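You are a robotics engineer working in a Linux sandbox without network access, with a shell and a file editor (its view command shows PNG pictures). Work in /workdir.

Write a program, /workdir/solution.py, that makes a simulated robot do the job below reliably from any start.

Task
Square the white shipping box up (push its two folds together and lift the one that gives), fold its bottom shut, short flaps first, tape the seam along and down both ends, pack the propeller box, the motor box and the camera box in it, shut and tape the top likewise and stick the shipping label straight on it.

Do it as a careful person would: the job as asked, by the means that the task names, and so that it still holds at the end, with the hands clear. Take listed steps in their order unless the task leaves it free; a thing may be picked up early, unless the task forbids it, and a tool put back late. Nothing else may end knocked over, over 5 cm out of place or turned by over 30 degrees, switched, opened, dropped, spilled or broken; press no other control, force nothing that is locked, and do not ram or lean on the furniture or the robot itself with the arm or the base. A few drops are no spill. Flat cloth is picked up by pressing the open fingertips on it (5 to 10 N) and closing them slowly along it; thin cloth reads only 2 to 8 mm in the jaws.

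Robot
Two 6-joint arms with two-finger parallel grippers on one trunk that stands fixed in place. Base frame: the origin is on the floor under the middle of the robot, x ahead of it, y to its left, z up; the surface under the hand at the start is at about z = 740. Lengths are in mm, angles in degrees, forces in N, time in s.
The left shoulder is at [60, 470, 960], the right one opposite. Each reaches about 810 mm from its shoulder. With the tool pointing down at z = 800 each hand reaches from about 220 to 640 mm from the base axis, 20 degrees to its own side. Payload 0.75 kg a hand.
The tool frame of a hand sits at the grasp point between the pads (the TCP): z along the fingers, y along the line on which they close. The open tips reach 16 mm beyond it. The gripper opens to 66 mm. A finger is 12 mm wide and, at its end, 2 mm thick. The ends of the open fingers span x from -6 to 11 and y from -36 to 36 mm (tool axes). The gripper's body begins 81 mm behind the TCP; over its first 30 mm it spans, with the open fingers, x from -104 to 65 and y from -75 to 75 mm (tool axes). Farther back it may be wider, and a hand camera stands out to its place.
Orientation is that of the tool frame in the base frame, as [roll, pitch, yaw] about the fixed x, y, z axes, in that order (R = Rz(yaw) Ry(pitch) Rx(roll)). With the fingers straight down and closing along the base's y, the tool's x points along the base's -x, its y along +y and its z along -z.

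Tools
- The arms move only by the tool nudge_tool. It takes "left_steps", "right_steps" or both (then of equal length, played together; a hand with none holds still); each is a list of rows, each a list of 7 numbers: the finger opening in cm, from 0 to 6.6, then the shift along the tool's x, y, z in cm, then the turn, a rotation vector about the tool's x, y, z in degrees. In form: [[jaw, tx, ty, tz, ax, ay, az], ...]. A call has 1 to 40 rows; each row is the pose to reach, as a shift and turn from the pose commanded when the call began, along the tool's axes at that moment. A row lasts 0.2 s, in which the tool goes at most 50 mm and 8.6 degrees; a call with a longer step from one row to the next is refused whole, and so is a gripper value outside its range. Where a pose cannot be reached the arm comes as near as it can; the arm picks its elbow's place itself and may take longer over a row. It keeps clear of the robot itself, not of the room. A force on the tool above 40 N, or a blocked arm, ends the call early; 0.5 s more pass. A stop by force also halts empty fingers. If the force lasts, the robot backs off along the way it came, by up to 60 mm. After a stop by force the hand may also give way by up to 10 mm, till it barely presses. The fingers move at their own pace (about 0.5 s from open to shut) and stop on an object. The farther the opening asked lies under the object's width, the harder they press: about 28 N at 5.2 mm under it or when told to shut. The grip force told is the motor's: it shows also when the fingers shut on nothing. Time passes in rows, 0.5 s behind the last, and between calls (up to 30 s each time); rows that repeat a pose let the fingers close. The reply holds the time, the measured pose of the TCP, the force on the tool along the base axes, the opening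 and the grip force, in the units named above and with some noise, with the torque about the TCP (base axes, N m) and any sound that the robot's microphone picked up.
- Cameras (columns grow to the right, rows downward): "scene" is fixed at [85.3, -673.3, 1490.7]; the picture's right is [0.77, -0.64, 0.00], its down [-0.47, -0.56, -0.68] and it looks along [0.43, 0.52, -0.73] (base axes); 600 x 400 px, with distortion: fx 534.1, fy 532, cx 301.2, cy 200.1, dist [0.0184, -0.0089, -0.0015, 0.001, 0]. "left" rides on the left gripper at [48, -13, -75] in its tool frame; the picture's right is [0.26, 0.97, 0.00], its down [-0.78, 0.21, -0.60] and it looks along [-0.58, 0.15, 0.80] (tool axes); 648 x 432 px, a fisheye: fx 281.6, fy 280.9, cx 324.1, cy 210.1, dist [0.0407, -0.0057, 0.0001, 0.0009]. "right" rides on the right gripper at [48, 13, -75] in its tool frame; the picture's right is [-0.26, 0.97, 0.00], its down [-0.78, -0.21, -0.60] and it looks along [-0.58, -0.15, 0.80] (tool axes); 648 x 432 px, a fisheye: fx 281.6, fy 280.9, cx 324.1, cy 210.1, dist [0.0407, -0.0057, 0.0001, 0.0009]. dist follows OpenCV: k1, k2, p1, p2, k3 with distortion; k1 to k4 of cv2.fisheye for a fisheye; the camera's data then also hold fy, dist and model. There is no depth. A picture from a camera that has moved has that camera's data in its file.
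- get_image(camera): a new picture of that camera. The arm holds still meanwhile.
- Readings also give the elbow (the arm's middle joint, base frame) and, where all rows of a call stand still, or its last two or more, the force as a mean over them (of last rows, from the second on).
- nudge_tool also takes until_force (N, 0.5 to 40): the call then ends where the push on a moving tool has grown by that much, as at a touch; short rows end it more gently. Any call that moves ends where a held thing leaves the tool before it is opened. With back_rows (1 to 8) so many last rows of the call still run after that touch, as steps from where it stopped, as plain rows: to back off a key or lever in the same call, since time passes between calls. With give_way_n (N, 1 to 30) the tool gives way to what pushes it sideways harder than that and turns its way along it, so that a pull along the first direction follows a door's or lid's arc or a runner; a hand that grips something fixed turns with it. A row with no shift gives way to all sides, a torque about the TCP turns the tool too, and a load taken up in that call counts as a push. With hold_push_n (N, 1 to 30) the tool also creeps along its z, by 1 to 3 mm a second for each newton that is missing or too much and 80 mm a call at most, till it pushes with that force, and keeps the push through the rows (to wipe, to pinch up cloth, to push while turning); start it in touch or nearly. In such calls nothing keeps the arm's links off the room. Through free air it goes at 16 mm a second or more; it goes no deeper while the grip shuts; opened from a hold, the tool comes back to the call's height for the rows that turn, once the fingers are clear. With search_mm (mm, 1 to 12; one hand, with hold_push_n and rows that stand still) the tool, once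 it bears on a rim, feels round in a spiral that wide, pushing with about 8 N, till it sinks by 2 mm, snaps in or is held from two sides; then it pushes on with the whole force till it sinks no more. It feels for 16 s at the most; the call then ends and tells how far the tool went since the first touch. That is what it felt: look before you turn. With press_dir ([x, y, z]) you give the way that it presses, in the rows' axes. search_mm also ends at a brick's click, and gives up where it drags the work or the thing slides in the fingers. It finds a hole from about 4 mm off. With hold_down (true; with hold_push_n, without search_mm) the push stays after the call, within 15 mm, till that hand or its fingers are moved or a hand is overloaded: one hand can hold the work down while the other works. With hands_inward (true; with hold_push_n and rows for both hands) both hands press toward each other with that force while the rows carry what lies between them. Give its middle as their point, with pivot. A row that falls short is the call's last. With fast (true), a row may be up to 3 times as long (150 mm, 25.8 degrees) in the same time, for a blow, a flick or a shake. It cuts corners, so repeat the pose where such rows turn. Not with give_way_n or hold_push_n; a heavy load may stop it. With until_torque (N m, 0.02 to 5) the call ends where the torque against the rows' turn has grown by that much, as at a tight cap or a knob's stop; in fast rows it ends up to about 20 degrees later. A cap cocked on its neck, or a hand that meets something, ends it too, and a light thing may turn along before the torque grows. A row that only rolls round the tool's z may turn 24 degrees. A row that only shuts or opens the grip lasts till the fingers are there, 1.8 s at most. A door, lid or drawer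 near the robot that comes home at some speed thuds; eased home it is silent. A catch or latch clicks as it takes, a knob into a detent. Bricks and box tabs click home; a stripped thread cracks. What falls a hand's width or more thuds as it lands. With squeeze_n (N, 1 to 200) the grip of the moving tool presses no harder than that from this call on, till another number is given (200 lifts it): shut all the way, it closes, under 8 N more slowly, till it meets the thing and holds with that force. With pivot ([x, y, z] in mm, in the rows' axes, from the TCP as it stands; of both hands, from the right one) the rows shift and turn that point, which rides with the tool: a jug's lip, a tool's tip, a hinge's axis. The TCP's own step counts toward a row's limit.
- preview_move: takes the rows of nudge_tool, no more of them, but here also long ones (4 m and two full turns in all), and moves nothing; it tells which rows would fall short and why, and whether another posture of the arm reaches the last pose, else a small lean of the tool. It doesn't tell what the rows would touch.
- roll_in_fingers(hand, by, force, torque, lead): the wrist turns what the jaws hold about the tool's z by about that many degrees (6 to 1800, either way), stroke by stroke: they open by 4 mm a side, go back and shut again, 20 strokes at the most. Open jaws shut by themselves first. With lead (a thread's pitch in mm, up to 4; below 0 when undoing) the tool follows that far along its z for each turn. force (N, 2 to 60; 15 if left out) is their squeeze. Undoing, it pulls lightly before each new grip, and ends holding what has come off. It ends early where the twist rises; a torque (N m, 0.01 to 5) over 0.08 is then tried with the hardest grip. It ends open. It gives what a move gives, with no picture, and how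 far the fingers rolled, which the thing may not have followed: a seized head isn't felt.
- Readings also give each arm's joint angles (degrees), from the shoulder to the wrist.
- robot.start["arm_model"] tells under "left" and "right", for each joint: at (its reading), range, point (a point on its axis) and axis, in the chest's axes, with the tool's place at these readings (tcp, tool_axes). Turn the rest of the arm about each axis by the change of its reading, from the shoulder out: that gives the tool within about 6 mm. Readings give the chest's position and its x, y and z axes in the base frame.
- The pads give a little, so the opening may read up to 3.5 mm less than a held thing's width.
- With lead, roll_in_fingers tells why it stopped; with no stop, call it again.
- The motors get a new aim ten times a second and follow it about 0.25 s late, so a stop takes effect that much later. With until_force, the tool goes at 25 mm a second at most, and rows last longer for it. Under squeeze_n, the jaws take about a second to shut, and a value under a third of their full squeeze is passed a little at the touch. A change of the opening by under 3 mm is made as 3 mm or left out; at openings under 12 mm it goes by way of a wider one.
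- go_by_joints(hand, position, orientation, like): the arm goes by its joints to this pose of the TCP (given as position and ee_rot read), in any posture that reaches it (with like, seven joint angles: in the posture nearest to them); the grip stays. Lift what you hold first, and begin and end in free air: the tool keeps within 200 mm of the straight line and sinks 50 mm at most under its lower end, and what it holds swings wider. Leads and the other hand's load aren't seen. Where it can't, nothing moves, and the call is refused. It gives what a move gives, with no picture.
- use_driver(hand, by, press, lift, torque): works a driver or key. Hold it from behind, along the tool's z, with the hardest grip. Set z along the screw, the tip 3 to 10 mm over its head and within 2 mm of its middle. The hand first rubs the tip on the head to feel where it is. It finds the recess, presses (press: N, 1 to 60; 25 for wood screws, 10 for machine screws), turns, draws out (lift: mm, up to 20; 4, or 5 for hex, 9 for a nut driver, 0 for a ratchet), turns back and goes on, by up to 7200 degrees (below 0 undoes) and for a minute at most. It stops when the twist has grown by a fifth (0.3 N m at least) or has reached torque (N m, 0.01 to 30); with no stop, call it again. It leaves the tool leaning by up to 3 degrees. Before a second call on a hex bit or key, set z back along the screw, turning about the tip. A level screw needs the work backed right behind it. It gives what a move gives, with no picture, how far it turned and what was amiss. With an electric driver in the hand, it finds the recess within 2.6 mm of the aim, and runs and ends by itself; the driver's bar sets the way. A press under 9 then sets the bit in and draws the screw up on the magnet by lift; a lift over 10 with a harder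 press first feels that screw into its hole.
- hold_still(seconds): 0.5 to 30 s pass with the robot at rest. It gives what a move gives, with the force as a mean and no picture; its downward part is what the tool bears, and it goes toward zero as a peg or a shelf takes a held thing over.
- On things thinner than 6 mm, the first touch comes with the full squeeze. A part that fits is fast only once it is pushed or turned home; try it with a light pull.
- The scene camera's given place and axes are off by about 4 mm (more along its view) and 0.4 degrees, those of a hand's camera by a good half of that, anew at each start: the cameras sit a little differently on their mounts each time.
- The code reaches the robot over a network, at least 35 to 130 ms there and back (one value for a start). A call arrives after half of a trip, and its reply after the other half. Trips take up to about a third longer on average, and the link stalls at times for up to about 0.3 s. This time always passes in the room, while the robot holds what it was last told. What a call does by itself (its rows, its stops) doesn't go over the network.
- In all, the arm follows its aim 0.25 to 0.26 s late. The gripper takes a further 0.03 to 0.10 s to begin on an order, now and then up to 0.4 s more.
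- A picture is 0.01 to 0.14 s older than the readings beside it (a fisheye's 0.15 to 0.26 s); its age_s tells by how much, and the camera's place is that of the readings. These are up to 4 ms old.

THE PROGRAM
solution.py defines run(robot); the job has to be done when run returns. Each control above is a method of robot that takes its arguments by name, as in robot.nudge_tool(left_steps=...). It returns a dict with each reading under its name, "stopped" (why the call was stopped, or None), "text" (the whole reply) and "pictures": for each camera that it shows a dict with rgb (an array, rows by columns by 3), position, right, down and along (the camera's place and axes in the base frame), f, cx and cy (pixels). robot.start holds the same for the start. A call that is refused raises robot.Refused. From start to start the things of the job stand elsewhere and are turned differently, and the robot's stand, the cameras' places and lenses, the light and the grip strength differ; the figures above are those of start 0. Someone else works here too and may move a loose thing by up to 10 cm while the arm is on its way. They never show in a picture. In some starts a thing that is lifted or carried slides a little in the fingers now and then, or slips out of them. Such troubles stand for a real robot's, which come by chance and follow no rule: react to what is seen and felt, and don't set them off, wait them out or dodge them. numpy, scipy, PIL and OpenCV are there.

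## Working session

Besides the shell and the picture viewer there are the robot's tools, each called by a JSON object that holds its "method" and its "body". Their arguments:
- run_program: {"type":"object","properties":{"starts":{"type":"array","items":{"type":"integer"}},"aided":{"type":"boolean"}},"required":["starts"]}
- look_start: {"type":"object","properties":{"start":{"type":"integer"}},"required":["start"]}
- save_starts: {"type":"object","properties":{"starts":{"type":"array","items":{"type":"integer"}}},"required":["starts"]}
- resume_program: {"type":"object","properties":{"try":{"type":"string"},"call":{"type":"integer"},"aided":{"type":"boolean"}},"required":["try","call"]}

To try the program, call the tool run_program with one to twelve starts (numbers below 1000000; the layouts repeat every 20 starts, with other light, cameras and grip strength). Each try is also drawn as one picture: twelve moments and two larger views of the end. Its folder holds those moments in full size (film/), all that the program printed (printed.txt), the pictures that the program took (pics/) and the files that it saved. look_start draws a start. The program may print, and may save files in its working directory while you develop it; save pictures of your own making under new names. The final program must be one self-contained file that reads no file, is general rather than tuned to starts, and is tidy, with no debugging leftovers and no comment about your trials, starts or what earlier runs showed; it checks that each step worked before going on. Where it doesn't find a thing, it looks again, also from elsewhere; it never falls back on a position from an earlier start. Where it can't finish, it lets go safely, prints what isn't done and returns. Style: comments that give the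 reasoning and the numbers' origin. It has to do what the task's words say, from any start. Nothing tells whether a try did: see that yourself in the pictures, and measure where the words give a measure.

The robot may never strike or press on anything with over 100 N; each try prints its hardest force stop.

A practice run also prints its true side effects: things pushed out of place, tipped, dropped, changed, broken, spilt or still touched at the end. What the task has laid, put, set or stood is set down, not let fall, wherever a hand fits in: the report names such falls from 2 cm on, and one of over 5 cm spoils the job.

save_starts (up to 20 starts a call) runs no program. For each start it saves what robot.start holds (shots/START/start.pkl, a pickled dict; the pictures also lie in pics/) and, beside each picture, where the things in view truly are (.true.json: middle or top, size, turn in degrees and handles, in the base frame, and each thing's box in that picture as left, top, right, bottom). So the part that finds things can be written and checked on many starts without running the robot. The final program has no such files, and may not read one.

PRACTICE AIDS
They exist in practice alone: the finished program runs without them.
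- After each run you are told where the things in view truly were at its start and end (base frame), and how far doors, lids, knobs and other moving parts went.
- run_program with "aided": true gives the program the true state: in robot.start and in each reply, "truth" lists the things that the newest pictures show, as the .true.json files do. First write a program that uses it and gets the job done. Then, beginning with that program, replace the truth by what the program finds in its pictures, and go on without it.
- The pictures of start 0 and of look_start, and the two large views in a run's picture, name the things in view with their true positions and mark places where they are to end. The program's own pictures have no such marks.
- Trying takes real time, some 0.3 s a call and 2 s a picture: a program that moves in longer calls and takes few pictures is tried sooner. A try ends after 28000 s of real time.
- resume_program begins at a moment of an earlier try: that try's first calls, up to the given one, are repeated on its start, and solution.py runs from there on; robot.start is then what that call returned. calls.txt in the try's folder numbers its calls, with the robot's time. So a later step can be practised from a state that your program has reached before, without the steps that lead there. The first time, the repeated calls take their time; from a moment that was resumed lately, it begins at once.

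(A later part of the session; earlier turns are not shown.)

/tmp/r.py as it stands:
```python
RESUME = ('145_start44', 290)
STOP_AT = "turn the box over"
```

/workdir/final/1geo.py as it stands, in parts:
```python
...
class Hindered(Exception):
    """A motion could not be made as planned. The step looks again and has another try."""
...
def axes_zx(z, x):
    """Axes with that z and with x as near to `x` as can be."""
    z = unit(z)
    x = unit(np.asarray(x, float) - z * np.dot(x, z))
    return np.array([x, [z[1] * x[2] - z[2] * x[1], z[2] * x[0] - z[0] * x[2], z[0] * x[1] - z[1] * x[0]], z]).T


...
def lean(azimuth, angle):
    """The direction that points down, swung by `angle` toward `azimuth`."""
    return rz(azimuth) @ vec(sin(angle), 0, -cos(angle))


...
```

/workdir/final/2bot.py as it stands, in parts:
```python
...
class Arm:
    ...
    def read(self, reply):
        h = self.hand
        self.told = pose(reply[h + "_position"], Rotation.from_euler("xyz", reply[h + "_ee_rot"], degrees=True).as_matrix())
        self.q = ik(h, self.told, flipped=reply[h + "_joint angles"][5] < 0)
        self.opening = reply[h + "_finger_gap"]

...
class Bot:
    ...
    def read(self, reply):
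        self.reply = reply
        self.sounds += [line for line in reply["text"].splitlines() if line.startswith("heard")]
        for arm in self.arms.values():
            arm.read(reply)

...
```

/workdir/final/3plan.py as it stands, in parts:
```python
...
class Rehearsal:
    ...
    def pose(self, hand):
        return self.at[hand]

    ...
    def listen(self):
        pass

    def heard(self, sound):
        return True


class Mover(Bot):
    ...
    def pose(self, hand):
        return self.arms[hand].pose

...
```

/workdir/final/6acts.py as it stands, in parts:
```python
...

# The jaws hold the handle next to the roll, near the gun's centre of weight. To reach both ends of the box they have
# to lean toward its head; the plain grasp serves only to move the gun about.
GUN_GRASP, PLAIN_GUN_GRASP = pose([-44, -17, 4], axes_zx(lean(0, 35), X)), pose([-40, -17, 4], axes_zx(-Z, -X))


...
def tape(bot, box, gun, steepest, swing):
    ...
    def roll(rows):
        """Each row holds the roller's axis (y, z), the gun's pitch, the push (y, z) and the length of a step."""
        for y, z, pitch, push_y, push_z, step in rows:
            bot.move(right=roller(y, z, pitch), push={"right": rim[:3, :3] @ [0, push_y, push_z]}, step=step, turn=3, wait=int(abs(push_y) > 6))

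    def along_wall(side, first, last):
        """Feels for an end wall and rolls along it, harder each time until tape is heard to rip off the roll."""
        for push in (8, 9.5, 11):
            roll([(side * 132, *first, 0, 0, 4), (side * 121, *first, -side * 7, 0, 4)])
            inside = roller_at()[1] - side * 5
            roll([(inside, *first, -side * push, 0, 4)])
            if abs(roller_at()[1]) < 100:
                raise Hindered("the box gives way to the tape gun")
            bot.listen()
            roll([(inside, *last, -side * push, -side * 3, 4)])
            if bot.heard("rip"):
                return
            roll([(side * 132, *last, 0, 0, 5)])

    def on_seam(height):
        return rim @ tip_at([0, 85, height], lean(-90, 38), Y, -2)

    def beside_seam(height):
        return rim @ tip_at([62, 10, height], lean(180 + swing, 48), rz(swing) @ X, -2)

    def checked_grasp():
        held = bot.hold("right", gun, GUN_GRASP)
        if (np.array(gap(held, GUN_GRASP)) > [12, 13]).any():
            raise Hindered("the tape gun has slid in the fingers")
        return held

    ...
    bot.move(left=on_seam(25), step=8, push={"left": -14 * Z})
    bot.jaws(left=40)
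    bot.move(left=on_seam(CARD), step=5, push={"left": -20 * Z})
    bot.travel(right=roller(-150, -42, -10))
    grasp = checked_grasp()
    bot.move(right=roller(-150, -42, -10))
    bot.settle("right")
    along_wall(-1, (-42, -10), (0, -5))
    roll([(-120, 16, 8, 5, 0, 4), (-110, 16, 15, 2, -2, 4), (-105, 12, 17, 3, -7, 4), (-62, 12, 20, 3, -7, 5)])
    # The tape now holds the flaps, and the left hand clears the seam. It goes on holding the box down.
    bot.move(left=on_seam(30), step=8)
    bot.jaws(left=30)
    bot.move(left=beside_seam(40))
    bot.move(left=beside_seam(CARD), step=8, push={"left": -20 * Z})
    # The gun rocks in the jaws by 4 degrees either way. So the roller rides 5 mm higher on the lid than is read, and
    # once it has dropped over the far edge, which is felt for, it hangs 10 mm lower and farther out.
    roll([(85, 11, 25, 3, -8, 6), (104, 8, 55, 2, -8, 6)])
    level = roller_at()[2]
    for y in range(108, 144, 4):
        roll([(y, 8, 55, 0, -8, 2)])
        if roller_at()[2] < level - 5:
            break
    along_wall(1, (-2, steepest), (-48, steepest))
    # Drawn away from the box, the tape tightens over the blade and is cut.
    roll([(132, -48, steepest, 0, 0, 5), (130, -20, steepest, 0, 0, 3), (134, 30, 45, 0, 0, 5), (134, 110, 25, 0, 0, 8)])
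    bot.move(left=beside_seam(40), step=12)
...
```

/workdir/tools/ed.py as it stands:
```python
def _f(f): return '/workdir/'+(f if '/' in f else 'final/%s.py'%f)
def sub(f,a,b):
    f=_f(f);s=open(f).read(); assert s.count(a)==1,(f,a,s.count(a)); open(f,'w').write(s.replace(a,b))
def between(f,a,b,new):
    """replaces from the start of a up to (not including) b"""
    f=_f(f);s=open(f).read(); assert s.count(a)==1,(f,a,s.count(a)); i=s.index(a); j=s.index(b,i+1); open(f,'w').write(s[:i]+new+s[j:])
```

```bash
cd /workdir; python3 - <<'EOF'
exec(open('/workdir/tools/ed.py').read())
sub('6acts', '''# The jaws hold the handle next to the roll, near the gun's centre of weight. To reach both ends of the box they have
# to lean toward its head; the plain grasp serves only to move the gun about.
GUN_GRASP, PLAIN_GUN_GRASP = pose([-44, -17, 4], axes_zx(lean(0, 35), X)), pose([-40, -17, 4], axes_zx(-Z, -X))
''', '''# The jaws hold the handle next to the roll, near the gun's centre of weight. They lean toward its head as far as the
# table allows: so the arm reaches both ends of the box, and the pads have enough of the handle's length for even a weak
# grip to bear the roller's pressure. The plain grasp serves only to move the gun about.
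GUN_GRASP, PLAIN_GUN_GRASP = pose([-42, -17, 2], axes_zx(lean(0, 46), X)), pose([-40, -17, 4], axes_zx(-Z, -X))
''')
sub('6acts', '''        """Feels for an end wall and rolls along it, harder each time until tape is heard to rip off the roll."""
        for push in (8, 9.5, 11):
''', '''        """Feels for an end wall and rolls along it, harder each time until tape is heard to rip off the roll."""
        nonlocal grasp
        for push in (8, 9.5, 11):
''')
sub('6acts', '''            roll([(side * 132, *last, 0, 0, 5)])

''', '''            roll([(side * 132, *last, 0, 0, 5)])
            grasp = checked_grasp()
        raise Hindered("the tape does not stick to the box's end")

    def along_lid(rows):
        bot.listen()
        roll(rows)
        if not bot.heard("rip") or bot.heard("snap"):
            raise Hindered("the tape does not stick to the seam")

''')
sub('6acts', '''    roll([(-120, 16, 8, 5, 0, 4), (-110, 16, 15, 2, -2, 4), (-105, 12, 17, 3, -7, 4), (-62, 12, 20, 3, -7, 5)])
''', '''    along_lid([(-120, 16, 8, 5, 0, 4), (-110, 16, 15, 2, -2, 4), (-105, 12, 17, 3, -7, 4), (-62, 12, 20, 3, -7, 5)])
''')
sub('6acts', '''    roll([(85, 11, 25, 3, -8, 6), (104, 8, 55, 2, -8, 6)])
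''', '''    along_lid([(85, 11, 25, 3, -8, 6), (104, 8, 55, 2, -8, 6)])
''')
EOF
grep -n "def heard" -B3 -A4 final/3plan.py; sed -n '/    def evidence/,/    def arrive/p' final/7look.py; cat tools/fa.sh; cat tools/off.py
```

```text
151-    def listen(self):
152-        pass
153-
154:    def heard(self, sound):
155-        return True
156-
157-
158-class Mover(Bot):
    def evidence(self, shots, guess, others):
        """Sight lines through the guess count against it where they show the mat, and for it where only it could hide the mat."""
        count = 200 * guess.met
        for shot in shots:
            eye, kind, through = shot.frames()[0][:3, 3], shot.kind[2::4, 2::4].ravel(), shot.covered_by([guess])
            hiding = shot.sight[through & ~shot.covered_by(others) & (kind != MAT) & (kind != UNSEEN) & (shot.sight[:, 2] < 0)]
            count += sum(self.inside_mat([eye + line * (TABLE - eye[2]) / line[2]]) > 0 for line in hiding) - np.sum(through & (kind == MAT))
        return count

    def arrive(self, thing, **poses):
#!/bin/bash
# fa.sh layouts... : offline planning on two CPUs; details in v/f_N.txt
cd /workdir; export OMP_NUM_THREADS=1 OPENBLAS_NUM_THREADS=1
printf '%s\n' "$@" | xargs -P2 -I{} sh -c 'V=1 timeout ${T:-400} python3 tools/feas.py {} > v/f_{}.txt 2>&1'
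for k in "$@"; do grep -h "^[0-9]* [0-9]*s \|While\|Error" v/f_$k.txt | sed -E 's/ \.//g' | cut -c1-220; done
"""offline view of a run: J=load(run,state); shot(n); draw(shots,things)"""
import sys,pickle,glob,json,os
from PIL import Image,ImageDraw
for f in sorted(glob.glob('/workdir/final/[1-9]*.py')): exec(compile(open(f).read(),f,'exec'))
np.set_printoptions(suppress=True,linewidth=200,precision=1)
class Unpick(pickle.Unpickler):
    def persistent_load(s,k): return None if k=='robot' else globals()[k]
def load(run,n):
    global RUN,CAMS
    RUN=glob.glob('/workdir/runs/%s*'%run)[0];CAMS=pickle.load(open(RUN+'/cams.pkl','rb'))
    J=Job.__new__(Job);J.scant=SCANT;J.doubted=[];J.aside=9;J.__dict__.update(Unpick(open(RUN+'/state%d.pkl'%n,'rb')).load());upgrade(J);return J
def shot(n):
    cam,T,*B=CAMS[n];P=sorted((p for p in glob.glob(RUN+'/pics/*.png') if '/000_' not in p),key=lambda p:int(p.split('/')[-1].split('_')[0]));f=P[sorted(CAMS).index(n)-len(CAMS)][:-4];assert f.endswith(cam),(f,cam);pic=json.load(open(f+'.json'));pic['rgb']=np.array(Image.open(f+'.png').convert('RGB'))
    pic.setdefault('model','pinhole')
    s=Shot(pic,lambda:T,[],B[0] if B else np.array([[0,0,-9000,1.]]));s.n=n;return s
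PAL=np.array([(0,110,0),(255,255,255),(255,255,0),(255,0,0),(0,0,255),(255,140,0),(90,90,90),(0,0,0),(140,80,20)],np.uint8)
def draw(shots,things,others=(),kinds=True,cols=None,reach=3,out='/workdir/v/m.png',crop=None):
    rows=[]
    for s in shots:
        im=s.rgb.copy();pts=[]
        for t,(solid,P,N,off) in edge_matches(s,things,others,reach).items():
            for p,o in zip(s.pixels(P),off):
                if np.isfinite(p).all(): cv2.circle(im,(int(round(p[0])),int(round(p[1]))),1,(0,255,255) if abs(o)<1.5 else (255,0,255),-1);pts.append(p)
        ims=[im]+([PAL[s.kind]] if kinds else [])
        if crop and pts:
            c=np.clip(np.mean(pts,axis=0),crop/2,np.array(im.shape[1::-1])-crop/2).astype(int);ims=[i[c[1]-crop//2:c[1]+crop//2,c[0]-crop//2:c[0]+crop//2] for i in ims]
        else: ims=[np.pad(i,((0,432-i.shape[0]),(0,648-i.shape[1]),(0,0))) for i in ims]
        ims[0]=cv2.putText(np.ascontiguousarray(ims[0]),str(s.n),(3,14),0,0.5,(255,255,0));rows.append(np.hstack(ims))
    cols=cols or 1;rows+=[rows[0]*0]*(-len(rows)%cols)
    Image.fromarray(np.vstack([np.hstack(rows[k:k+cols]) for k in range(0,len(rows),cols)])).save(out)
exec(open('/workdir/tools/why.py').read())
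def upgrade(job):
    for t in [job.gun, job.gun_home]:
        if t.stance is None: t.rest('plate')
    for w in job.wares:
        if w.stance is None: w.__dict__.update({k: v for k, v in Ware(w.name, tuple(int(x) for x in w.size), w.shapes[0][1], w.slot).__dict__.items() if k in ('colour', 'stances', 'stance')})
```

```bash
cd /workdir && wc -l final/*.py && grep -n "def heard" -A6 final/*.py && cat b.sh r.sh tools/fa.sh
```

```text
   197 final/1geo.py
   191 final/2bot.py
   290 final/3plan.py
   312 final/4see.py
   275 final/5things.py
   540 final/6acts.py
   193 final/7look.py
   160 final/8plan.py
   299 final/9job.py
  2457 total
final/2bot.py:97:    def heard(self, sound):
final/2bot.py-98-        return any(sound in line for line in self.sounds)
final/2bot.py-99-
final/2bot.py-100-    def take_over(self):
final/2bot.py-101-        """Rows count from the commanded poses, which no reading tells and a stop resets: command ones that hold the arms."""
final/2bot.py-102-        for h, arm in self.arms.items():
final/2bot.py-103-            arm.way, arm.trim = np.zeros(6), np.zeros(6)
--
final/3plan.py:154:    def heard(self, sound):
final/3plan.py-155-        return True
final/3plan.py-156-
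final/3plan.py-157-
final/3plan.py-158-class Mover(Bot):
final/3plan.py-159-    """Adds free travel that keeps clear of the things, of the robot's body and of the other arm."""
final/3plan.py-160-
#!/bin/bash
cd /workdir; cat "$@" > solution.py; python3 -m py_compile solution.py && echo built $(wc -l < solution.py)
#!/bin/bash
# r.sh [run call [stop_at]]: dev build
cd /workdir; : > /tmp/r.py
[ -n "$1" ] && [ "$1" != - ] && echo "RESUME = ('$(basename $(ls -d runs/$1*|head -1))', $2)" >> /tmp/r.py
[ -n "$3" ] && echo "STOP_AT = \"$3\"" >> /tmp/r.py
./b.sh final/*.py src/dev.py /tmp/r.py $EXTRA
#!/bin/bash
# fa.sh layouts... : offline planning on two CPUs; details in v/f_N.txt
cd /workdir; export OMP_NUM_THREADS=1 OPENBLAS_NUM_THREADS=1
printf '%s\n' "$@" | xargs -P2 -I{} sh -c 'V=1 timeout ${T:-400} python3 tools/feas.py {} > v/f_{}.txt 2>&1'
for k in "$@"; do grep -h "^[0-9]* [0-9]*s \|While\|Error" v/f_$k.txt | sed -E 's/ \.//g' | cut -c1-220; done
```

```bash
cd /workdir && cat final/3plan.py
```

```text
# ---------------------------------------------------------------------------------------------------------------
# Keeping clear. Things are blocks, the arms and what they hold are balls (x, y, z, radius).


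def block(centre, size, R=None):
    return pose(centre, R), np.asarray(size, float) / 2


def moved(T, balls):
    return np.column_stack([apply(T, balls[:, :3]), balls[:, 3]])


def fill(blocks):
    """Balls that fill the blocks."""
    balls = []
    for T, half in blocks:
        r = half.min()
        spots = [np.linspace(r - h, h - r, int(np.ceil((h - r) / max(r, 19))) + 1) for h in half]
        balls += [[*apply(T, p), 1.15 * r] for p in itertools.product(*spots)]
    return np.array(balls)


class Space:
    def __init__(self, blocks):
        back = np.array([inv(T)[:3] for T, _ in blocks])
        self.axes, self.origins = back[:, :, :3].reshape(-1, 3), back[:, :, 3].reshape(-1, 1)
        self.halves = np.array([half for _, half in blocks]).reshape(-1, 1)

    def gap(self, balls):
        """Least distance of the balls from the blocks; below zero where they overlap."""
        out = (np.abs(self.axes @ balls[:, :3].T + self.origins) - self.halves).reshape(-1, 3, len(balls))
        distance = np.sqrt((np.maximum(out, 0) ** 2).sum(axis=1)) + np.minimum(out.max(axis=1), 0)
        return (distance - balls[:, 3]).min()


# The robot's plate, which overhangs the table, and the mast on it; and the feet of the arms.
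BODY = Space([block([-115, 0, 783], [600, 1400, 100]), block([-260, 0, 1300], [150, 200, 1000])])
FEET = Space([block(SHOULDER[h] - 50 * Z, [150, 150, 200]) for h in HANDS])
# In tool axes: the jaws' rail, their motor, the camera, the counterweight on the other side, the wrist; one finger.
HAND_BALLS = np.array([(0, y, -89, 24) for y in range(-56, 57, 28)] + [
    (-13, 0, -122, 35), (55, 13, -82, 18), (55, -13, -82, 18), (-50, 0, -120, 25), (-97, -22, -118, 30),
    (-97, 22, -118, 30), (-5, 0, -165, 38), (0, 0, -205, 38)], float)
FINGER_BALLS = np.array([(3, 2, 11, 5), (2, 5, -2, 9), (1, 9, -22, 16), (0, 13, -48, 25)], float)
LINK_RADIUS, LINK_BALLS, REACH = 36.0, 11, 603.0


def arm_balls(hand, q, opening, load=None):
    """Balls on upper arm and forearm, then on the hand's body, then on the fingers and on the load (in tool axes)."""
    T, points, _ = chain(hand, q)
    along = np.linspace(0, 1, 7)[:, None]
    links = np.vstack([points[1] + along[2:] * (points[2] - points[1]), points[2] + along[1:] * (points[3] - points[2])])
    finger = FINGER_BALLS + [0, opening / 2, 0, 0]
    local = np.vstack([HAND_BALLS, finger, finger * [1, -1, 1, 1]] + ([] if load is None else [load]))
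    return np.vstack([np.column_stack([links, np.full(LINK_BALLS, LINK_RADIUS)]), moved(T, local)])


def true_balls(arm, q, opening, load=None):
    return moved(arm.foot(), arm_balls(arm.hand, q + arm.errors.value[:6], opening, load))


def apart(ours, theirs):
    return (np.linalg.norm(ours[:, None, :3] - theirs[:, :3], axis=2) - ours[:, 3:] - theirs[:, 3]).min()


def body_gap(arm, q, opening, balls):
    """The robot keeps clear of its body by its readings, so that has to hold both as read and in truth."""
    true = min(BODY.gap(balls), FEET.gap(balls[LINK_BALLS:]))
    return min(true, BODY.gap(arm_balls(arm.hand, q, opening))) if true < 50 else true


class Cramped(Exception):
    """A rehearsed action has too little room."""


class Rehearsal:
    """Takes the same orders as the real bot but moves nothing: it finds the least room (mm) that an action would have."""

    def __init__(self, arms, space, need):
        self.arms, self.space, self.need, self.room = arms, space, need, np.inf
        self.jaw, self.load = {h: OPEN for h in HANDS}, {h: None for h in HANDS}
        self.at, self.q, self.balls, self.swept = {}, {}, {}, []

    def limit(self, room):
        self.room = min(self.room, room)
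        if self.room <= self.need:
            raise Cramped

    def travel(self, **poses):
        for h, T in poses.items():
            arm = self.arms[h]
            q = arm.joints_at(T)
            stretch = REACH - np.linalg.norm(T[:3, 3] - HAND * T[:3, 2] - SHOULDER[h])
            # A degree of a joint's range counts as 3 mm; the elbow's lower end is taken care of by the stretch.
            # A nearly straight wrist is to be avoided, but it still works.
            self.limit(min(stretch, 3 * (Q_MAX - q).min(), 3 * np.delete(q - Q_MIN, [2, 4]).min(), np.interp(q[4], [0, 8, 108], [-7, 0, 300])))
            balls = true_balls(arm, q, self.jaw[h], self.load[h])
            body = balls[:LINK_BALLS + len(HAND_BALLS)]
            # The balls stand out beyond the parts by some 5 mm, and fingers and load may well touch the table.
            self.limit(5 + min(self.space.gap(balls), body_gap(arm, q, self.jaw[h], balls), (body[:, 2] - body[:, 3]).min() - TABLE + 10))
            self.at[h], self.q[h], self.balls[h] = T, q, balls
            self.swept.append(balls)
        if len(self.balls) == 2:
            self.limit(10 + apart(*self.balls.values()))

    def arrive(self, thing, **poses):
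        self.travel(**poses)

    def check(self, thing, cameras, earlier):
        pass

    def pose(self, hand):
        return self.at[hand]

    def move(self, step=None, turn=None, push=None, squeeze=None, wait=None, **poses):
        paths = as_lists(poses)
        if self.at.keys() >= paths.keys():
            paths = subdivide(self.at, paths, 50, 25)
        count = len(next(iter(paths.values())))
        for k in range(count):
            now, before = {h: path[k] for h, path in paths.items()}, dict(self.q)
            if k == count - 1 or any(h not in self.at or max(np.array(gap(self.at[h], T)) / [25, 15]) > 1 for h, T in now.items()):
                self.travel(**now)
                # A wrist that whirls round passes its singularity or the end of its range.
                self.limit(min(90 - np.abs(self.q[h] - before.get(h, self.q[h])).max() for h in now))

    def jaws(self, **openings):
        self.jaw.update(openings)

    grip = jaws

    def hold(self, hand, thing, grasp):
        grasp = inv(thing.in_hand) if thing.holder else grasp
        self.load[hand] = moved(inv(grasp), thing.own_balls)
        return grasp

    bear = hold

    def release(self, hand):
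        self.load[hand] = None

    def sweep(self, balls):
        """Takes in the room that the moving box needs. Flat, it passes under the robot's plate."""
        self.limit(min(self.space.gap(balls), BODY.gap(np.vstack([balls[balls[:, 2] > TABLE + 25], [500, 0, 0, 0]]))))
        self.swept.append(balls + [0, 0, 0, 8])

    def settle(self, *hands, tolerance=None):
        pass

    def listen(self):
        pass

    def heard(self, sound):
        return True


class Mover(Bot):
    """Adds free travel that keeps clear of the things, of the robot's body and of the other arm."""

    def __init__(self, robot):
        super().__init__(robot)
        self.things, self.fixed = [], []
        self.chance = np.random.default_rng(0)

    def space(self, without=(), also=()):
        things = [thing for thing in self.things if thing not in without and not thing.holder]
        return Space(self.fixed + [b for thing in [*things, *also] for b in thing.blocks()])

    def pose(self, hand):
        return self.arms[hand].pose

    def load(self, hand):
        held = self.arms[hand].held
        return moved(held.in_hand, held.own_balls) if held else None

    def balls(self, hand):
        arm = self.arms[hand]
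        return true_balls(arm, arm.q, arm.opening, self.load(hand))

    def bear(self, hand, thing, grasp):
        arm = self.arms[hand]
        if arm.opening < thing.width - 8:
            raise Hindered(f"the {thing.name} is not in the fingers")
        if not thing.holder:
            thing.taken_by(arm, inv(grasp))

    def release(self, hand):
        self.arms[hand].held.set_free()

    def sweep(self, balls):
        """Only a rehearsal needs to know."""

    def rehearse(self, space, need, action, *arguments):
        """Rehearses an action, and breaks off where it has no more room than `need`."""
        rehearsal = Rehearsal(self.arms, space, need)
        try:
            action(rehearsal, *arguments)
        except Cramped:
            pass
        return rehearsal

    def route(self, hand, goal, margin=22.0):
        """Waypoints in joint space. Near its ends a route need be no clearer than the ends are; in a strait the margin shrinks."""
        arm, space, load = self.arms[hand], self.space(), self.load(hand)
        start, opening, theirs = arm.q, arm.opening, self.balls(other(hand))
        weights = vec(1, 1, 0.8, 0.35, 0.4, 0.25)

        def length(dq):
            return np.abs(dq * weights).sum(axis=-1)

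        def lever(q):
            """With this lever (mm) the load's weight would turn it between the pads."""
            if not arm.held:
                return 0
            return abs(np.cross(apply(arm.held.in_hand, arm.held.middle) - [3.5, 0, 6], fk(hand, q)[2, :3])[1])

        # The weakest grip just bears the tape gun on a lever of 45 mm; what turns there also creeps out of the fingers.
        longest = max(32, lever(start), lever(goal)) + 1

        def gaps(q):
            balls = true_balls(arm, q, opening, load)
            return vec(space.gap(balls), (balls[:, 2] - balls[:, 3]).min() - TABLE, body_gap(arm, q, opening, balls),
                       apart(balls, theirs) - 12, 99 * (lever(q) < longest))

        ends = [(q, gaps(q) - 1.5) for q in (start, goal)]

        def free(a, b):
            n = int(length(b - a) / 2) + 1
            for k in sorted(range(1, n + 1), key=lambda k: k * 0.618 % 1):
                q = a + (b - a) * k / n
                if (gaps(q) < np.minimum(margin, np.min([there + 1.2 * length(q - end) for end, there in ends], axis=0))).any():
                    return False
            return True

        def link(a, b):
            """A free way from a to b, or None. If it can, a load goes straight: swung high, it would fall far should it slip."""
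            line = [ik(hand, blend(fk(hand, a), fk(hand, b), s)) for s in np.linspace(0, 1, int(length(b - a) / 15) + 2)[1:-1]]
            line = [a, *line, b]
            smooth = all((Q_MIN < q).all() and (q < Q_MAX).all() for q in line[1:-1]) and np.abs(np.diff(line, axis=0)).max() < 60
            return next((way for way in [line] * bool(arm.held and smooth) + [[a, b]] if all(map(free, way, way[1:]))), None)

        path = link(start, goal)
        if path:
            return path
        # Two trees grow toward each other from both ends (RRT-Connect); then the path is cut short.
        low = np.maximum(np.minimum(start, goal) - vec(30, 45, 45, 40, 40, 25), Q_MIN)
        high = np.minimum(np.maximum(start, goal) + vec(30, 15, 45, 40, 40, 25), Q_MAX)
        trees = [[[start]], [[goal]]]
        for count in range(1500):
            grow, meet = trees[count % 2], trees[1 - count % 2]
            sample = self.chance.uniform(low, high)
            near = grow[length(np.array([branch[-1] for branch in grow]) - sample).argmin()]
            new = near[-1] + min(1, self.chance.uniform(3, 40) / length(near[-1] - sample)) * (sample - near[-1])
            if not free(near[-1], new):
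                continue
            grow.append(near + [new])
            mate = meet[length(np.array([branch[-1] for branch in meet]) - new).argmin()]
            if free(new, mate[-1]):
                path = (grow[-1] + mate[::-1])[::-1 if count % 2 else 1]
                for _ in range(60 if arm.held else 30):
                    i, j = sorted(self.chance.choice(len(path) - 1, 2, replace=False))
                    cut = link(*(path[k] + self.chance.uniform() * (path[k + 1] - path[k]) for k in (i, j)))
                    path = path[:i + 1] + cut + path[j + 1:] if cut else path
                return path
        if margin > 10:
            return self.route(hand, goal, margin - 7)
        raise Hindered(f"no free way for the {hand} arm")

    def travel(self, **poses):
        """Takes the hands to these poses, first the one that the other would not stand in the way of.

        Jaws that are to close do so beforehand, those that are to open afterwards.
        """
        openings = {h: self.arms[h].jaw for h in poses}
        self.grip(**{h: min(opening, self.arms[h].jaw_sent) for h, opening in openings.items()})
        goals = {h: self.arms[h].joints_at(T) for h, T in poses.items()}
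        order = sorted(poses, key=lambda h: -apart(true_balls(self.arms[h], goals[h], OPEN, self.load(h)), self.balls(other(h))))
        for h in order:
            arm, path = self.arms[h], self.route(h, goals[h])
            fine = [a + (b - a) * s for a, b in zip(path, path[1:]) for s in np.linspace(0, 1, int(2 * np.abs(b - a).max()) + 2)[1:]]
            step, turn = (25, 5) if arm.held else (40, 7.5)
            rows = [arm.q]
            for q, after in zip(fine, fine[1:]):
                far, turned = gap(fk(h, rows[-1]), fk(h, after))
                if far > step or turned > turn or np.abs(after - rows[-1]).max() > 9:
                    rows.append(q)
            arm.trim = np.zeros(6)
            self.follow({h: rows[1:] + [goals[h]]})
        self.grip(**openings)
```

```bash
cd /workdir && cat final/6acts.py | sed -n 1,300p
```

```text
# ---------------------------------------------------------------------------------------------------------------
# Actions. Each gives orders to `bot`, the real one or a rehearsal of it. Its last arguments are the ways in which
# it can be done. Without a target, one that moves the box is rehearsed no farther than its setting out.
# Side +1 is the left hand's, side -1 the right hand's.

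# A hand that has nothing to do waits here, high and far out, with its camera toward the work.
REST = {"left": pose([250, 400, 1080], axes_zx(lean(-50, 25), -rz(-50) @ X)),
        "right": pose([270, -470, 1080], axes_zx(lean(50, 25), -rz(50) @ X))}


def both(function, *arguments):
    return {"left": function(1, *arguments), "right": function(-1, *arguments)}


def pick(bot, thing, hand, grasp):
    """Takes a thing from the table. `grasp` is the tool's pose in the thing's frame."""
    def above(height):
        return {hand: shifted(thing.frame() @ grasp, height * Z)}

    bot.jaws(**{hand: min(OPEN, thing.width + 18)})
    bot.travel(**{other(hand): REST[other(hand)]})
    shots = bot.arrive(thing, **above(75))
    bot.move(**above(45), step=10)
    bot.settle(hand)
    bot.check(thing, [hand], shots)
    bot.move(**above(0), step=10)
    bot.settle(hand)
    lifted = [thing.frame() @ T @ grasp for T in thing.ascent(grasp)]
    bot.grip(**{hand: 0})
    bot.hold(hand, thing, grasp)
    bot.move(**{hand: lifted}, step=12, turn=4)


def put(bot, thing, hand, grasp, place):
    """Lays the thing down with its frame at `place`. For the last few mm the arm no longer bears its weight."""
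    grasp, place = bot.hold(hand, thing, grasp), shifted(place, -thing.sunk * Z)
    *low, near, high = (place @ T for T in thing.ascent(grasp))
    bot.travel(**{hand: high @ grasp})
    grasp = bot.hold(hand, thing, grasp)
    bot.move(**{hand: near @ grasp}, step=12)
    bot.settle(hand)
    bot.move(**{hand: [T @ grasp for T in low[::-1]]}, step=10, turn=4)
    bot.release(hand)
    bot.move(**{hand: place @ grasp}, step=3)
    bot.grip(**{hand: min(OPEN, thing.width + 18)})
    bot.move(**{hand: shifted(place @ grasp, 70 * Z)}, step=12)


def slide(bot, box, target, left_way, right_way):
    """Slides the flat box over the table between the fingertips. Each way begins with their place along the fold.

    The left hand, which has far to reach, leans with shut fingers; the right one's stand upright and keep the fold down.
    """
    def at_fold(side, ground, out, height):
        if side > 0:
            along, slant, azimuth, spin = left_way
            point = [along, LONG / 2 + 3 + 3 * cos(spin) + out, height + 1.5]
            return ground @ tip_at(point, lean(azimuth, slant), -rz(azimuth + spin) @ X, 3.5 + 5.5 * cos(spin))
        along, slant, facing = right_way
        point = [along, -LONG / 2 - SHORT * cos(box.corner) - out, SHORT * sin(max(box.corner - 4, 0)) + height]
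        return ground @ tip_at(point, lean(90, slant), -facing * Y, 3.5 - 5.5 * facing)

    start, end = box.ground(), (target or box).ground()
    bot.jaws(left=0, right=OPEN)
    bot.arrive(box, **both(at_fold, start, 10, 50))
    bot.move(**both(at_fold, start, 10, 8), step=10)
    bot.settle(*HANDS, tolerance=1.5)
    bot.move(**both(lambda side: [at_fold(side, start, out, -0.5) for out in (10, 0)]), step=3)
    way = [blend(start, end, s) for s in (0, 0, *np.linspace(0, 1, 7))]
    bot.move(**both(lambda side: [at_fold(side, ground, 0, -0.5) for ground in way]), step=8, turn=2, push=both(lambda side: -Z), squeeze=6)
    for ground in way[4::2]:
        bot.sweep(moved(ground @ inv(start), box.balls()))
    bot.move(**both(lambda side: [at_fold(side, end, 8, height) for height in (2, 20)]), step=5)
    bot.move(**both(at_fold, end, 10, 60))


def open_up(bot, box):
    """Pushes the folds together and lifts the right one, which gives, along its arc till the box is square.

    A push above or below a fold's crease keeps the box shut. So each fingertip, 11 mm wide, is pressed on the table and
    leans till its leading corner is at the crease, 3 and 7 mm up. As the left wall rises, the left hand leans out of its way.
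    """
    ground = box.ground()

    def left(corner, out=0, height=-1):
        slant = np.interp(corner, [20, 80], [17, 52])
        return ground @ tip_at([0, LONG / 2 + 11 * cos(slant) + 3 * sin(corner) + out, height], lean(-90, slant), Y, 9)

    def right(corner, out=0, height=-1):
        radius, slant = np.interp(corner, [0, 30, 60], [SHORT, SHORT - 2, SHORT - 10]), np.interp(corner, [10, 40], [37, 28])
        y = -LONG / 2 - radius * cos(corner) - CARD * sin(corner) - out
        return ground @ tip_at([0, y, height + 11 * sin(slant) + radius * sin(corner)], lean(90, slant), -Y, -2)

    def swing(first, last, **how):
        corners = np.linspace(first, last, int((last - first) / 4) + 2)
        bot.move(left=[left(corner) for corner in corners], right=[right(corner) for corner in corners], **how)

    def pushing(force, *down):
        return both(lambda side: -force * side * ground[:3, 1] - down[side < 0] * Z)

    bot.jaws(left=OPEN, right=OPEN)
    bot.arrive(box, left=left(0, 13, 45), right=right(0, 13, 45))
    bot.move(left=left(0, 12, 6), right=right(0, 12, 6), step=10)
    bot.settle(*HANDS, tolerance=1.5)
    bot.move(left=[left(0, 9), left(0)], right=[right(0, 9), right(0)], step=3, push=pushing(0, 5, 3))
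    bot.move(left=[left(0)] * 3, right=[right(0)] * 3, push=pushing(21, 5, 3))
    swing(0, 10, push=pushing(21, 5, 0))
    swing(10, 26, push=pushing(12, 3, 0))
    swing(26, 92, wait=10)
    for corner in (10, 50, 92):
        bot.sweep(box.at(corner=corner).balls())
    # The box drives the soft left arm back a little.
    bot.sweep(moved(left(92, 15), HAND_BALLS))
    bot.move(right=[right(corner) for corner in range(88, 20, -4)] + [right(24, 25), right(24, 25, 60)])
    bot.move(left=left(92, 6, 60), step=12)


def stand_up(bot, box, target, facing):
    """Scoops up the upper bottom flap, pinches it, and turns the box bottom up in the air; dragged, it would fall flat."""
    rise, half = CARD + SHORT * sin(box.corner), LONG_HINGE + FLAP
    far_edge = box.ground() @ pose([half, -SHORT / 2 * cos(box.corner), 0])

    def at_flap(edge, tipped, slant, opening):
        """The lower pad, 28 mm from its end, is at the flap's edge while the box is tipped about `edge`."""
        R = axes_zx(lean(0, slant), -facing * Y)
        return edge @ pose(ry(tipped) @ [-2 * half, 0, rise + 2 * (opening == 0)] - R @ [3.5, facing * opening / 2, -12], R)

    scoop = at_flap(far_edge, 0, 45, OPEN)
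    bot.jaws(right=OPEN)
    bot.travel(left=REST["left"])
    bot.arrive(box, right=shifted(scoop, far_edge[:3, :3] @ [-38, 0, 20]))
    bot.settle("right", tolerance=2)
    bot.move(right=[shifted(scoop, far_edge[:3, :3] @ [-10, 0, 0])] + [at_flap(far_edge, a, 45 + a / 3, OPEN) for a in range(0, 26, 3)], step=6)
    bot.jaws(right=0)
    bot.move(right=at_flap(far_edge, 32, 58, 0), wait=3)
    end = target.ground() @ pose([-CARD - SHORT / 2 * sin(box.corner), 0, 0]) if target else far_edge
    way = [(shifted(blend(far_edge, end, s), 25 * Z), 32 + 58 * s) for s in np.linspace(0, bool(target), 8)]
    bot.move(right=[at_flap(edge, a, 90 - a, 0) for edge, a in way], step=10)
    for edge, a in way[::2]:
        bot.sweep(moved(edge @ pose(R=ry(a)) @ inv(far_edge), box.balls()))
    if target:
        down = shifted(at_flap(end, 90, 0, 0), -Z)
        bot.move(right=down, step=5)
        bot.grip(right=40)
        bot.move(right=shifted(down, 60 * Z))


def carry(bot, box, target, bend, slants):
    """Carries the box by its upright short flaps. By turning them it bends the corners to `bend` on the way, if given."""
    def at_flap(side, rim, corner, lift):
        R = rz(corner - 90)
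        return rim @ pose(side * (LONG / 2 * Y + R @ (CARD / 2 * Y)) + (45 + lift) * Z, R @ axes_zx(lean(0, slants[side < 0]), -X))

    start, end = box.rim(), (target or box).rim()
    way = [(blend(start, end, s), box.corner) for s in np.linspace(0, 1, 7)]
    if bend:
        way += [(end, corner) for corner in (*np.linspace(box.corner, bend, 14), *[bend] * 4, *np.linspace(bend, target.corner, 8))]
    bot.jaws(left=40, right=40)
    bot.arrive(box, **both(at_flap, *way[0], 56))
    bot.settle(*HANDS, tolerance=2)
    bot.move(**both(at_flap, *way[0], 0), step=12)
    bot.grip(left=0, right=0)
    bot.move(**both(at_flap, *way[0], 12), step=6)
    bot.move(**both(lambda side: [at_flap(side, rim, corner, 12) for rim, corner in way]), step=20)
    for rim, corner in way[3::3]:
        bot.sweep(box.at(*rim[:2, 3], heading(rim[:, 0]), corner).balls())
    bot.move(**both(at_flap, *way[-1], -1), step=4)
    bot.grip(left=36, right=36)
    bot.move(**both(at_flap, *way[-1], 56), step=15)


def crease(bot, box, opening, slants):
    """Folds the short flaps in and pinches each against its wall. Bent that far, they spring back to about level."""
    rim = box.rim()

    def astride(side, inward, height):
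        """The inner fingertip's place, from the flap's hinge, while the jaws are open."""
        point = [20, side * (LONG / 2 - inward + OPEN / 2), SHORT_HINGE - LONG_HINGE + height]
        return rim @ tip_at(point, lean(0, slants[side < 0]), -X)

    def arc(side):
        return [astride(side, 52 * sin(a) - np.interp(a, [0, 60, 90], [20, 8, 6]), 52 * cos(a) + CARD * sin(a)) for a in np.arange(0, 91, 7.5)]

    inward = (OPEN + opening) / 2 - CARD
    bot.jaws(left=OPEN, right=OPEN)
    bot.arrive(box, **both(astride, -32, 90))
    bot.settle(*HANDS, tolerance=2)
    bot.move(**both(astride, -32, 55))
    bot.move(**both(arc))
    bot.move(**both(astride, inward, -38), step=8)
    bot.grip(left=opening, right=opening)
    bot.move(**both(astride, inward, -38), wait=4)
    bot.grip(left=OPEN, right=OPEN)
    bot.move(**both(astride, inward, 90), step=15)


def fold(bot, box, swings):
    """Folds both long flaps down at once, so that the pushes cancel. They spring back half way."""
    rim = box.rim()

    def on_flap(side, a, out=0):
        off = np.interp(a, [-35, 0, 60, 90], [11, 8, 6, CARD]) + out
        point = [side * (SHORT / 2 - 60 * sin(a) + off * cos(a)), 0, 60 * cos(a) + off * sin(a)]
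        azimuth = 90 + 90 * side + swings[side < 0]
        return rim @ tip_at(point, lean(azimuth, np.interp(a, [-35, 0, 90], [52, 42, 52])), -rz(azimuth) @ X, 0)

    def against(side, a):
        return rim[:3, :3] @ vec(-side * cos(a), 0, -sin(a)) * np.interp(a, [-30, 0, 30, 90], [0, 4, 7, 9])

    first = min(0, *box.flaps.value[2:])
    bot.jaws(left=0, right=0)
    bot.arrive(box, **both(on_flap, first, 24))
    bot.settle(*HANDS, tolerance=2)
    bot.move(**both(on_flap, first, 3))
    for last in (20, 55, 86):
        bot.move(**both(lambda side: [on_flap(side, a) for a in np.linspace(first, last, 7)]), push=both(against, last), wait=3)
        first = last
    bot.move(**both(lambda side: [on_flap(side, a) for a in range(80, 19, -10)] + [on_flap(side, 20, 20)]))


# The jaws hold the handle next to the roll, near the gun's centre of weight. They lean toward its head as far as the
# table allows: so the arm reaches both ends of the box, and the pads have enough of the handle's length for even a weak
# grip to bear the roller's pressure. The plain grasp serves only to move the gun about.
GUN_GRASP, PLAIN_GUN_GRASP = pose([-42, -17, 2], axes_zx(lean(0, 46), X)), pose([-40, -17, 4], axes_zx(-Z, -X))


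def topple(bot, gun, slant, spin):
    """Pushes over a gun that stands on edge, so that it lies on its plate. It tips by itself after 25 degrees.

    Pushed level, it only slides; so the fingertip rises with it on an arc about the plate's lower edge.
    """
    azimuth = heading(-gun.frame()[:3, 2])
    edge = pose([*apply(gun.frame(), [35, 7, -26])[:2], TABLE], rz(azimuth))

    def at_roll(angle, out=0, up=0):
        return edge @ tip_at(ry(angle) @ [-52 - out, 0, 82] + up * Z, lean(0, slant), rz(spin) @ X)

    bot.jaws(right=0)
    bot.travel(left=REST["left"], right=at_roll(0, 22, 60))
    bot.move(right=[at_roll(0, 22)] + [at_roll(angle) for angle in range(0, 51, 10)] + [at_roll(50, up=60)], step=6)


def heave(bot, gun, target, along, facing, slant, drag):
    """Raises the gun by the handle till it hangs, and lays it down as `target`. It turns between the pads meanwhile, so it
    can change sides. The head is dragged by `drag` if the arm does not reach over it.

    The pads' friction holds the hanging gun some 15 degrees off plumb. It has to lean the new way before it touches down.
    """
    def at_handle(lying, angle, slant=0, drag=0, up=0):
        frame = lying.frame()
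        R = rz(heading(frame[:, 0])) @ ry(-slant) @ axes_zx(-Z, facing * np.sign(frame[2, 2]) * X)
        T = frame @ lying.raised(angle, drag * (1 - cos(angle)))
        bot.sweep(moved(T, gun.own_balls))
        return pose(apply(T, [along, -17, 0]) + up * Z - R @ [3.5, 0, 8], R)

    bot.jaws(right=44)
    bot.travel(left=REST["left"])
    bot.arrive(gun, right=at_handle(gun, 0, slant, up=75))
    bot.settle("right")
    bot.move(right=at_handle(gun, 0, slant), step=10)
    bot.grip(right=0)
    bot.move(right=[at_handle(gun, 75 * s, slant * (1 - s), drag, 40 * (s == 1)) for s in np.linspace(0.1, 1, 10)], step=15)
    if target:
        bot.bear("right", gun, inv(gun.frame() @ gun.raised(75)) @ at_handle(gun, 75))
        bot.travel(right=at_handle(target, 75, up=40))
        bot.move(right=at_handle(target, 75, 42, up=40))
        bot.release("right")
        bot.move(right=[at_handle(target, 75 * s, 20 + 22 * s) for s in np.linspace(1, 0, 10)], step=15)
        bot.grip(right=44)
        bot.move(right=at_handle(target, 0, 20, up=70), step=12)


def tape(bot, box, gun, steepest, swing):
    """Rolls the tape up one end, along the seam and down the other end, while the left hand keeps the flaps shut.

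    Tape sticks where the roller presses with some 6 N. The gun is always drawn, never pushed, or it would jam.
    """
    rim = box.rim()

    def roller(y, z, pitch):
        """At pitch 0 the handle points up; with more it leans the way that the gun goes."""
        return rim @ pose([0, y, z], np.column_stack([-Z, -Y, -X]) @ rz(pitch)) @ pose(-gun.tip) @ grasp

    def roller_at():
        return apply(inv(rim) @ bot.pose("right") @ inv(grasp), gun.tip)

    def roll(rows):
        """Each row holds the roller's axis (y, z), the gun's pitch, the push (y, z) and the length of a step."""
        for y, z, pitch, push_y, push_z, step in rows:
            bot.move(right=roller(y, z, pitch), push={"right": rim[:3, :3] @ [0, push_y, push_z]}, step=step, turn=3, wait=int(abs(push_y) > 6))

    def along_wall(side, first, last):
        """Feels for an end wall and rolls along it, harder each time until tape is heard to rip off the roll."""
        nonlocal grasp
        for push in (8, 9.5, 11):
            roll([(side * 132, *first, 0, 0, 4), (side * 121, *first, -side * 7, 0, 4)])
            inside = roller_at()[1] - side * 5
            roll([(inside, *first, -side * push, 0, 4)])
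```

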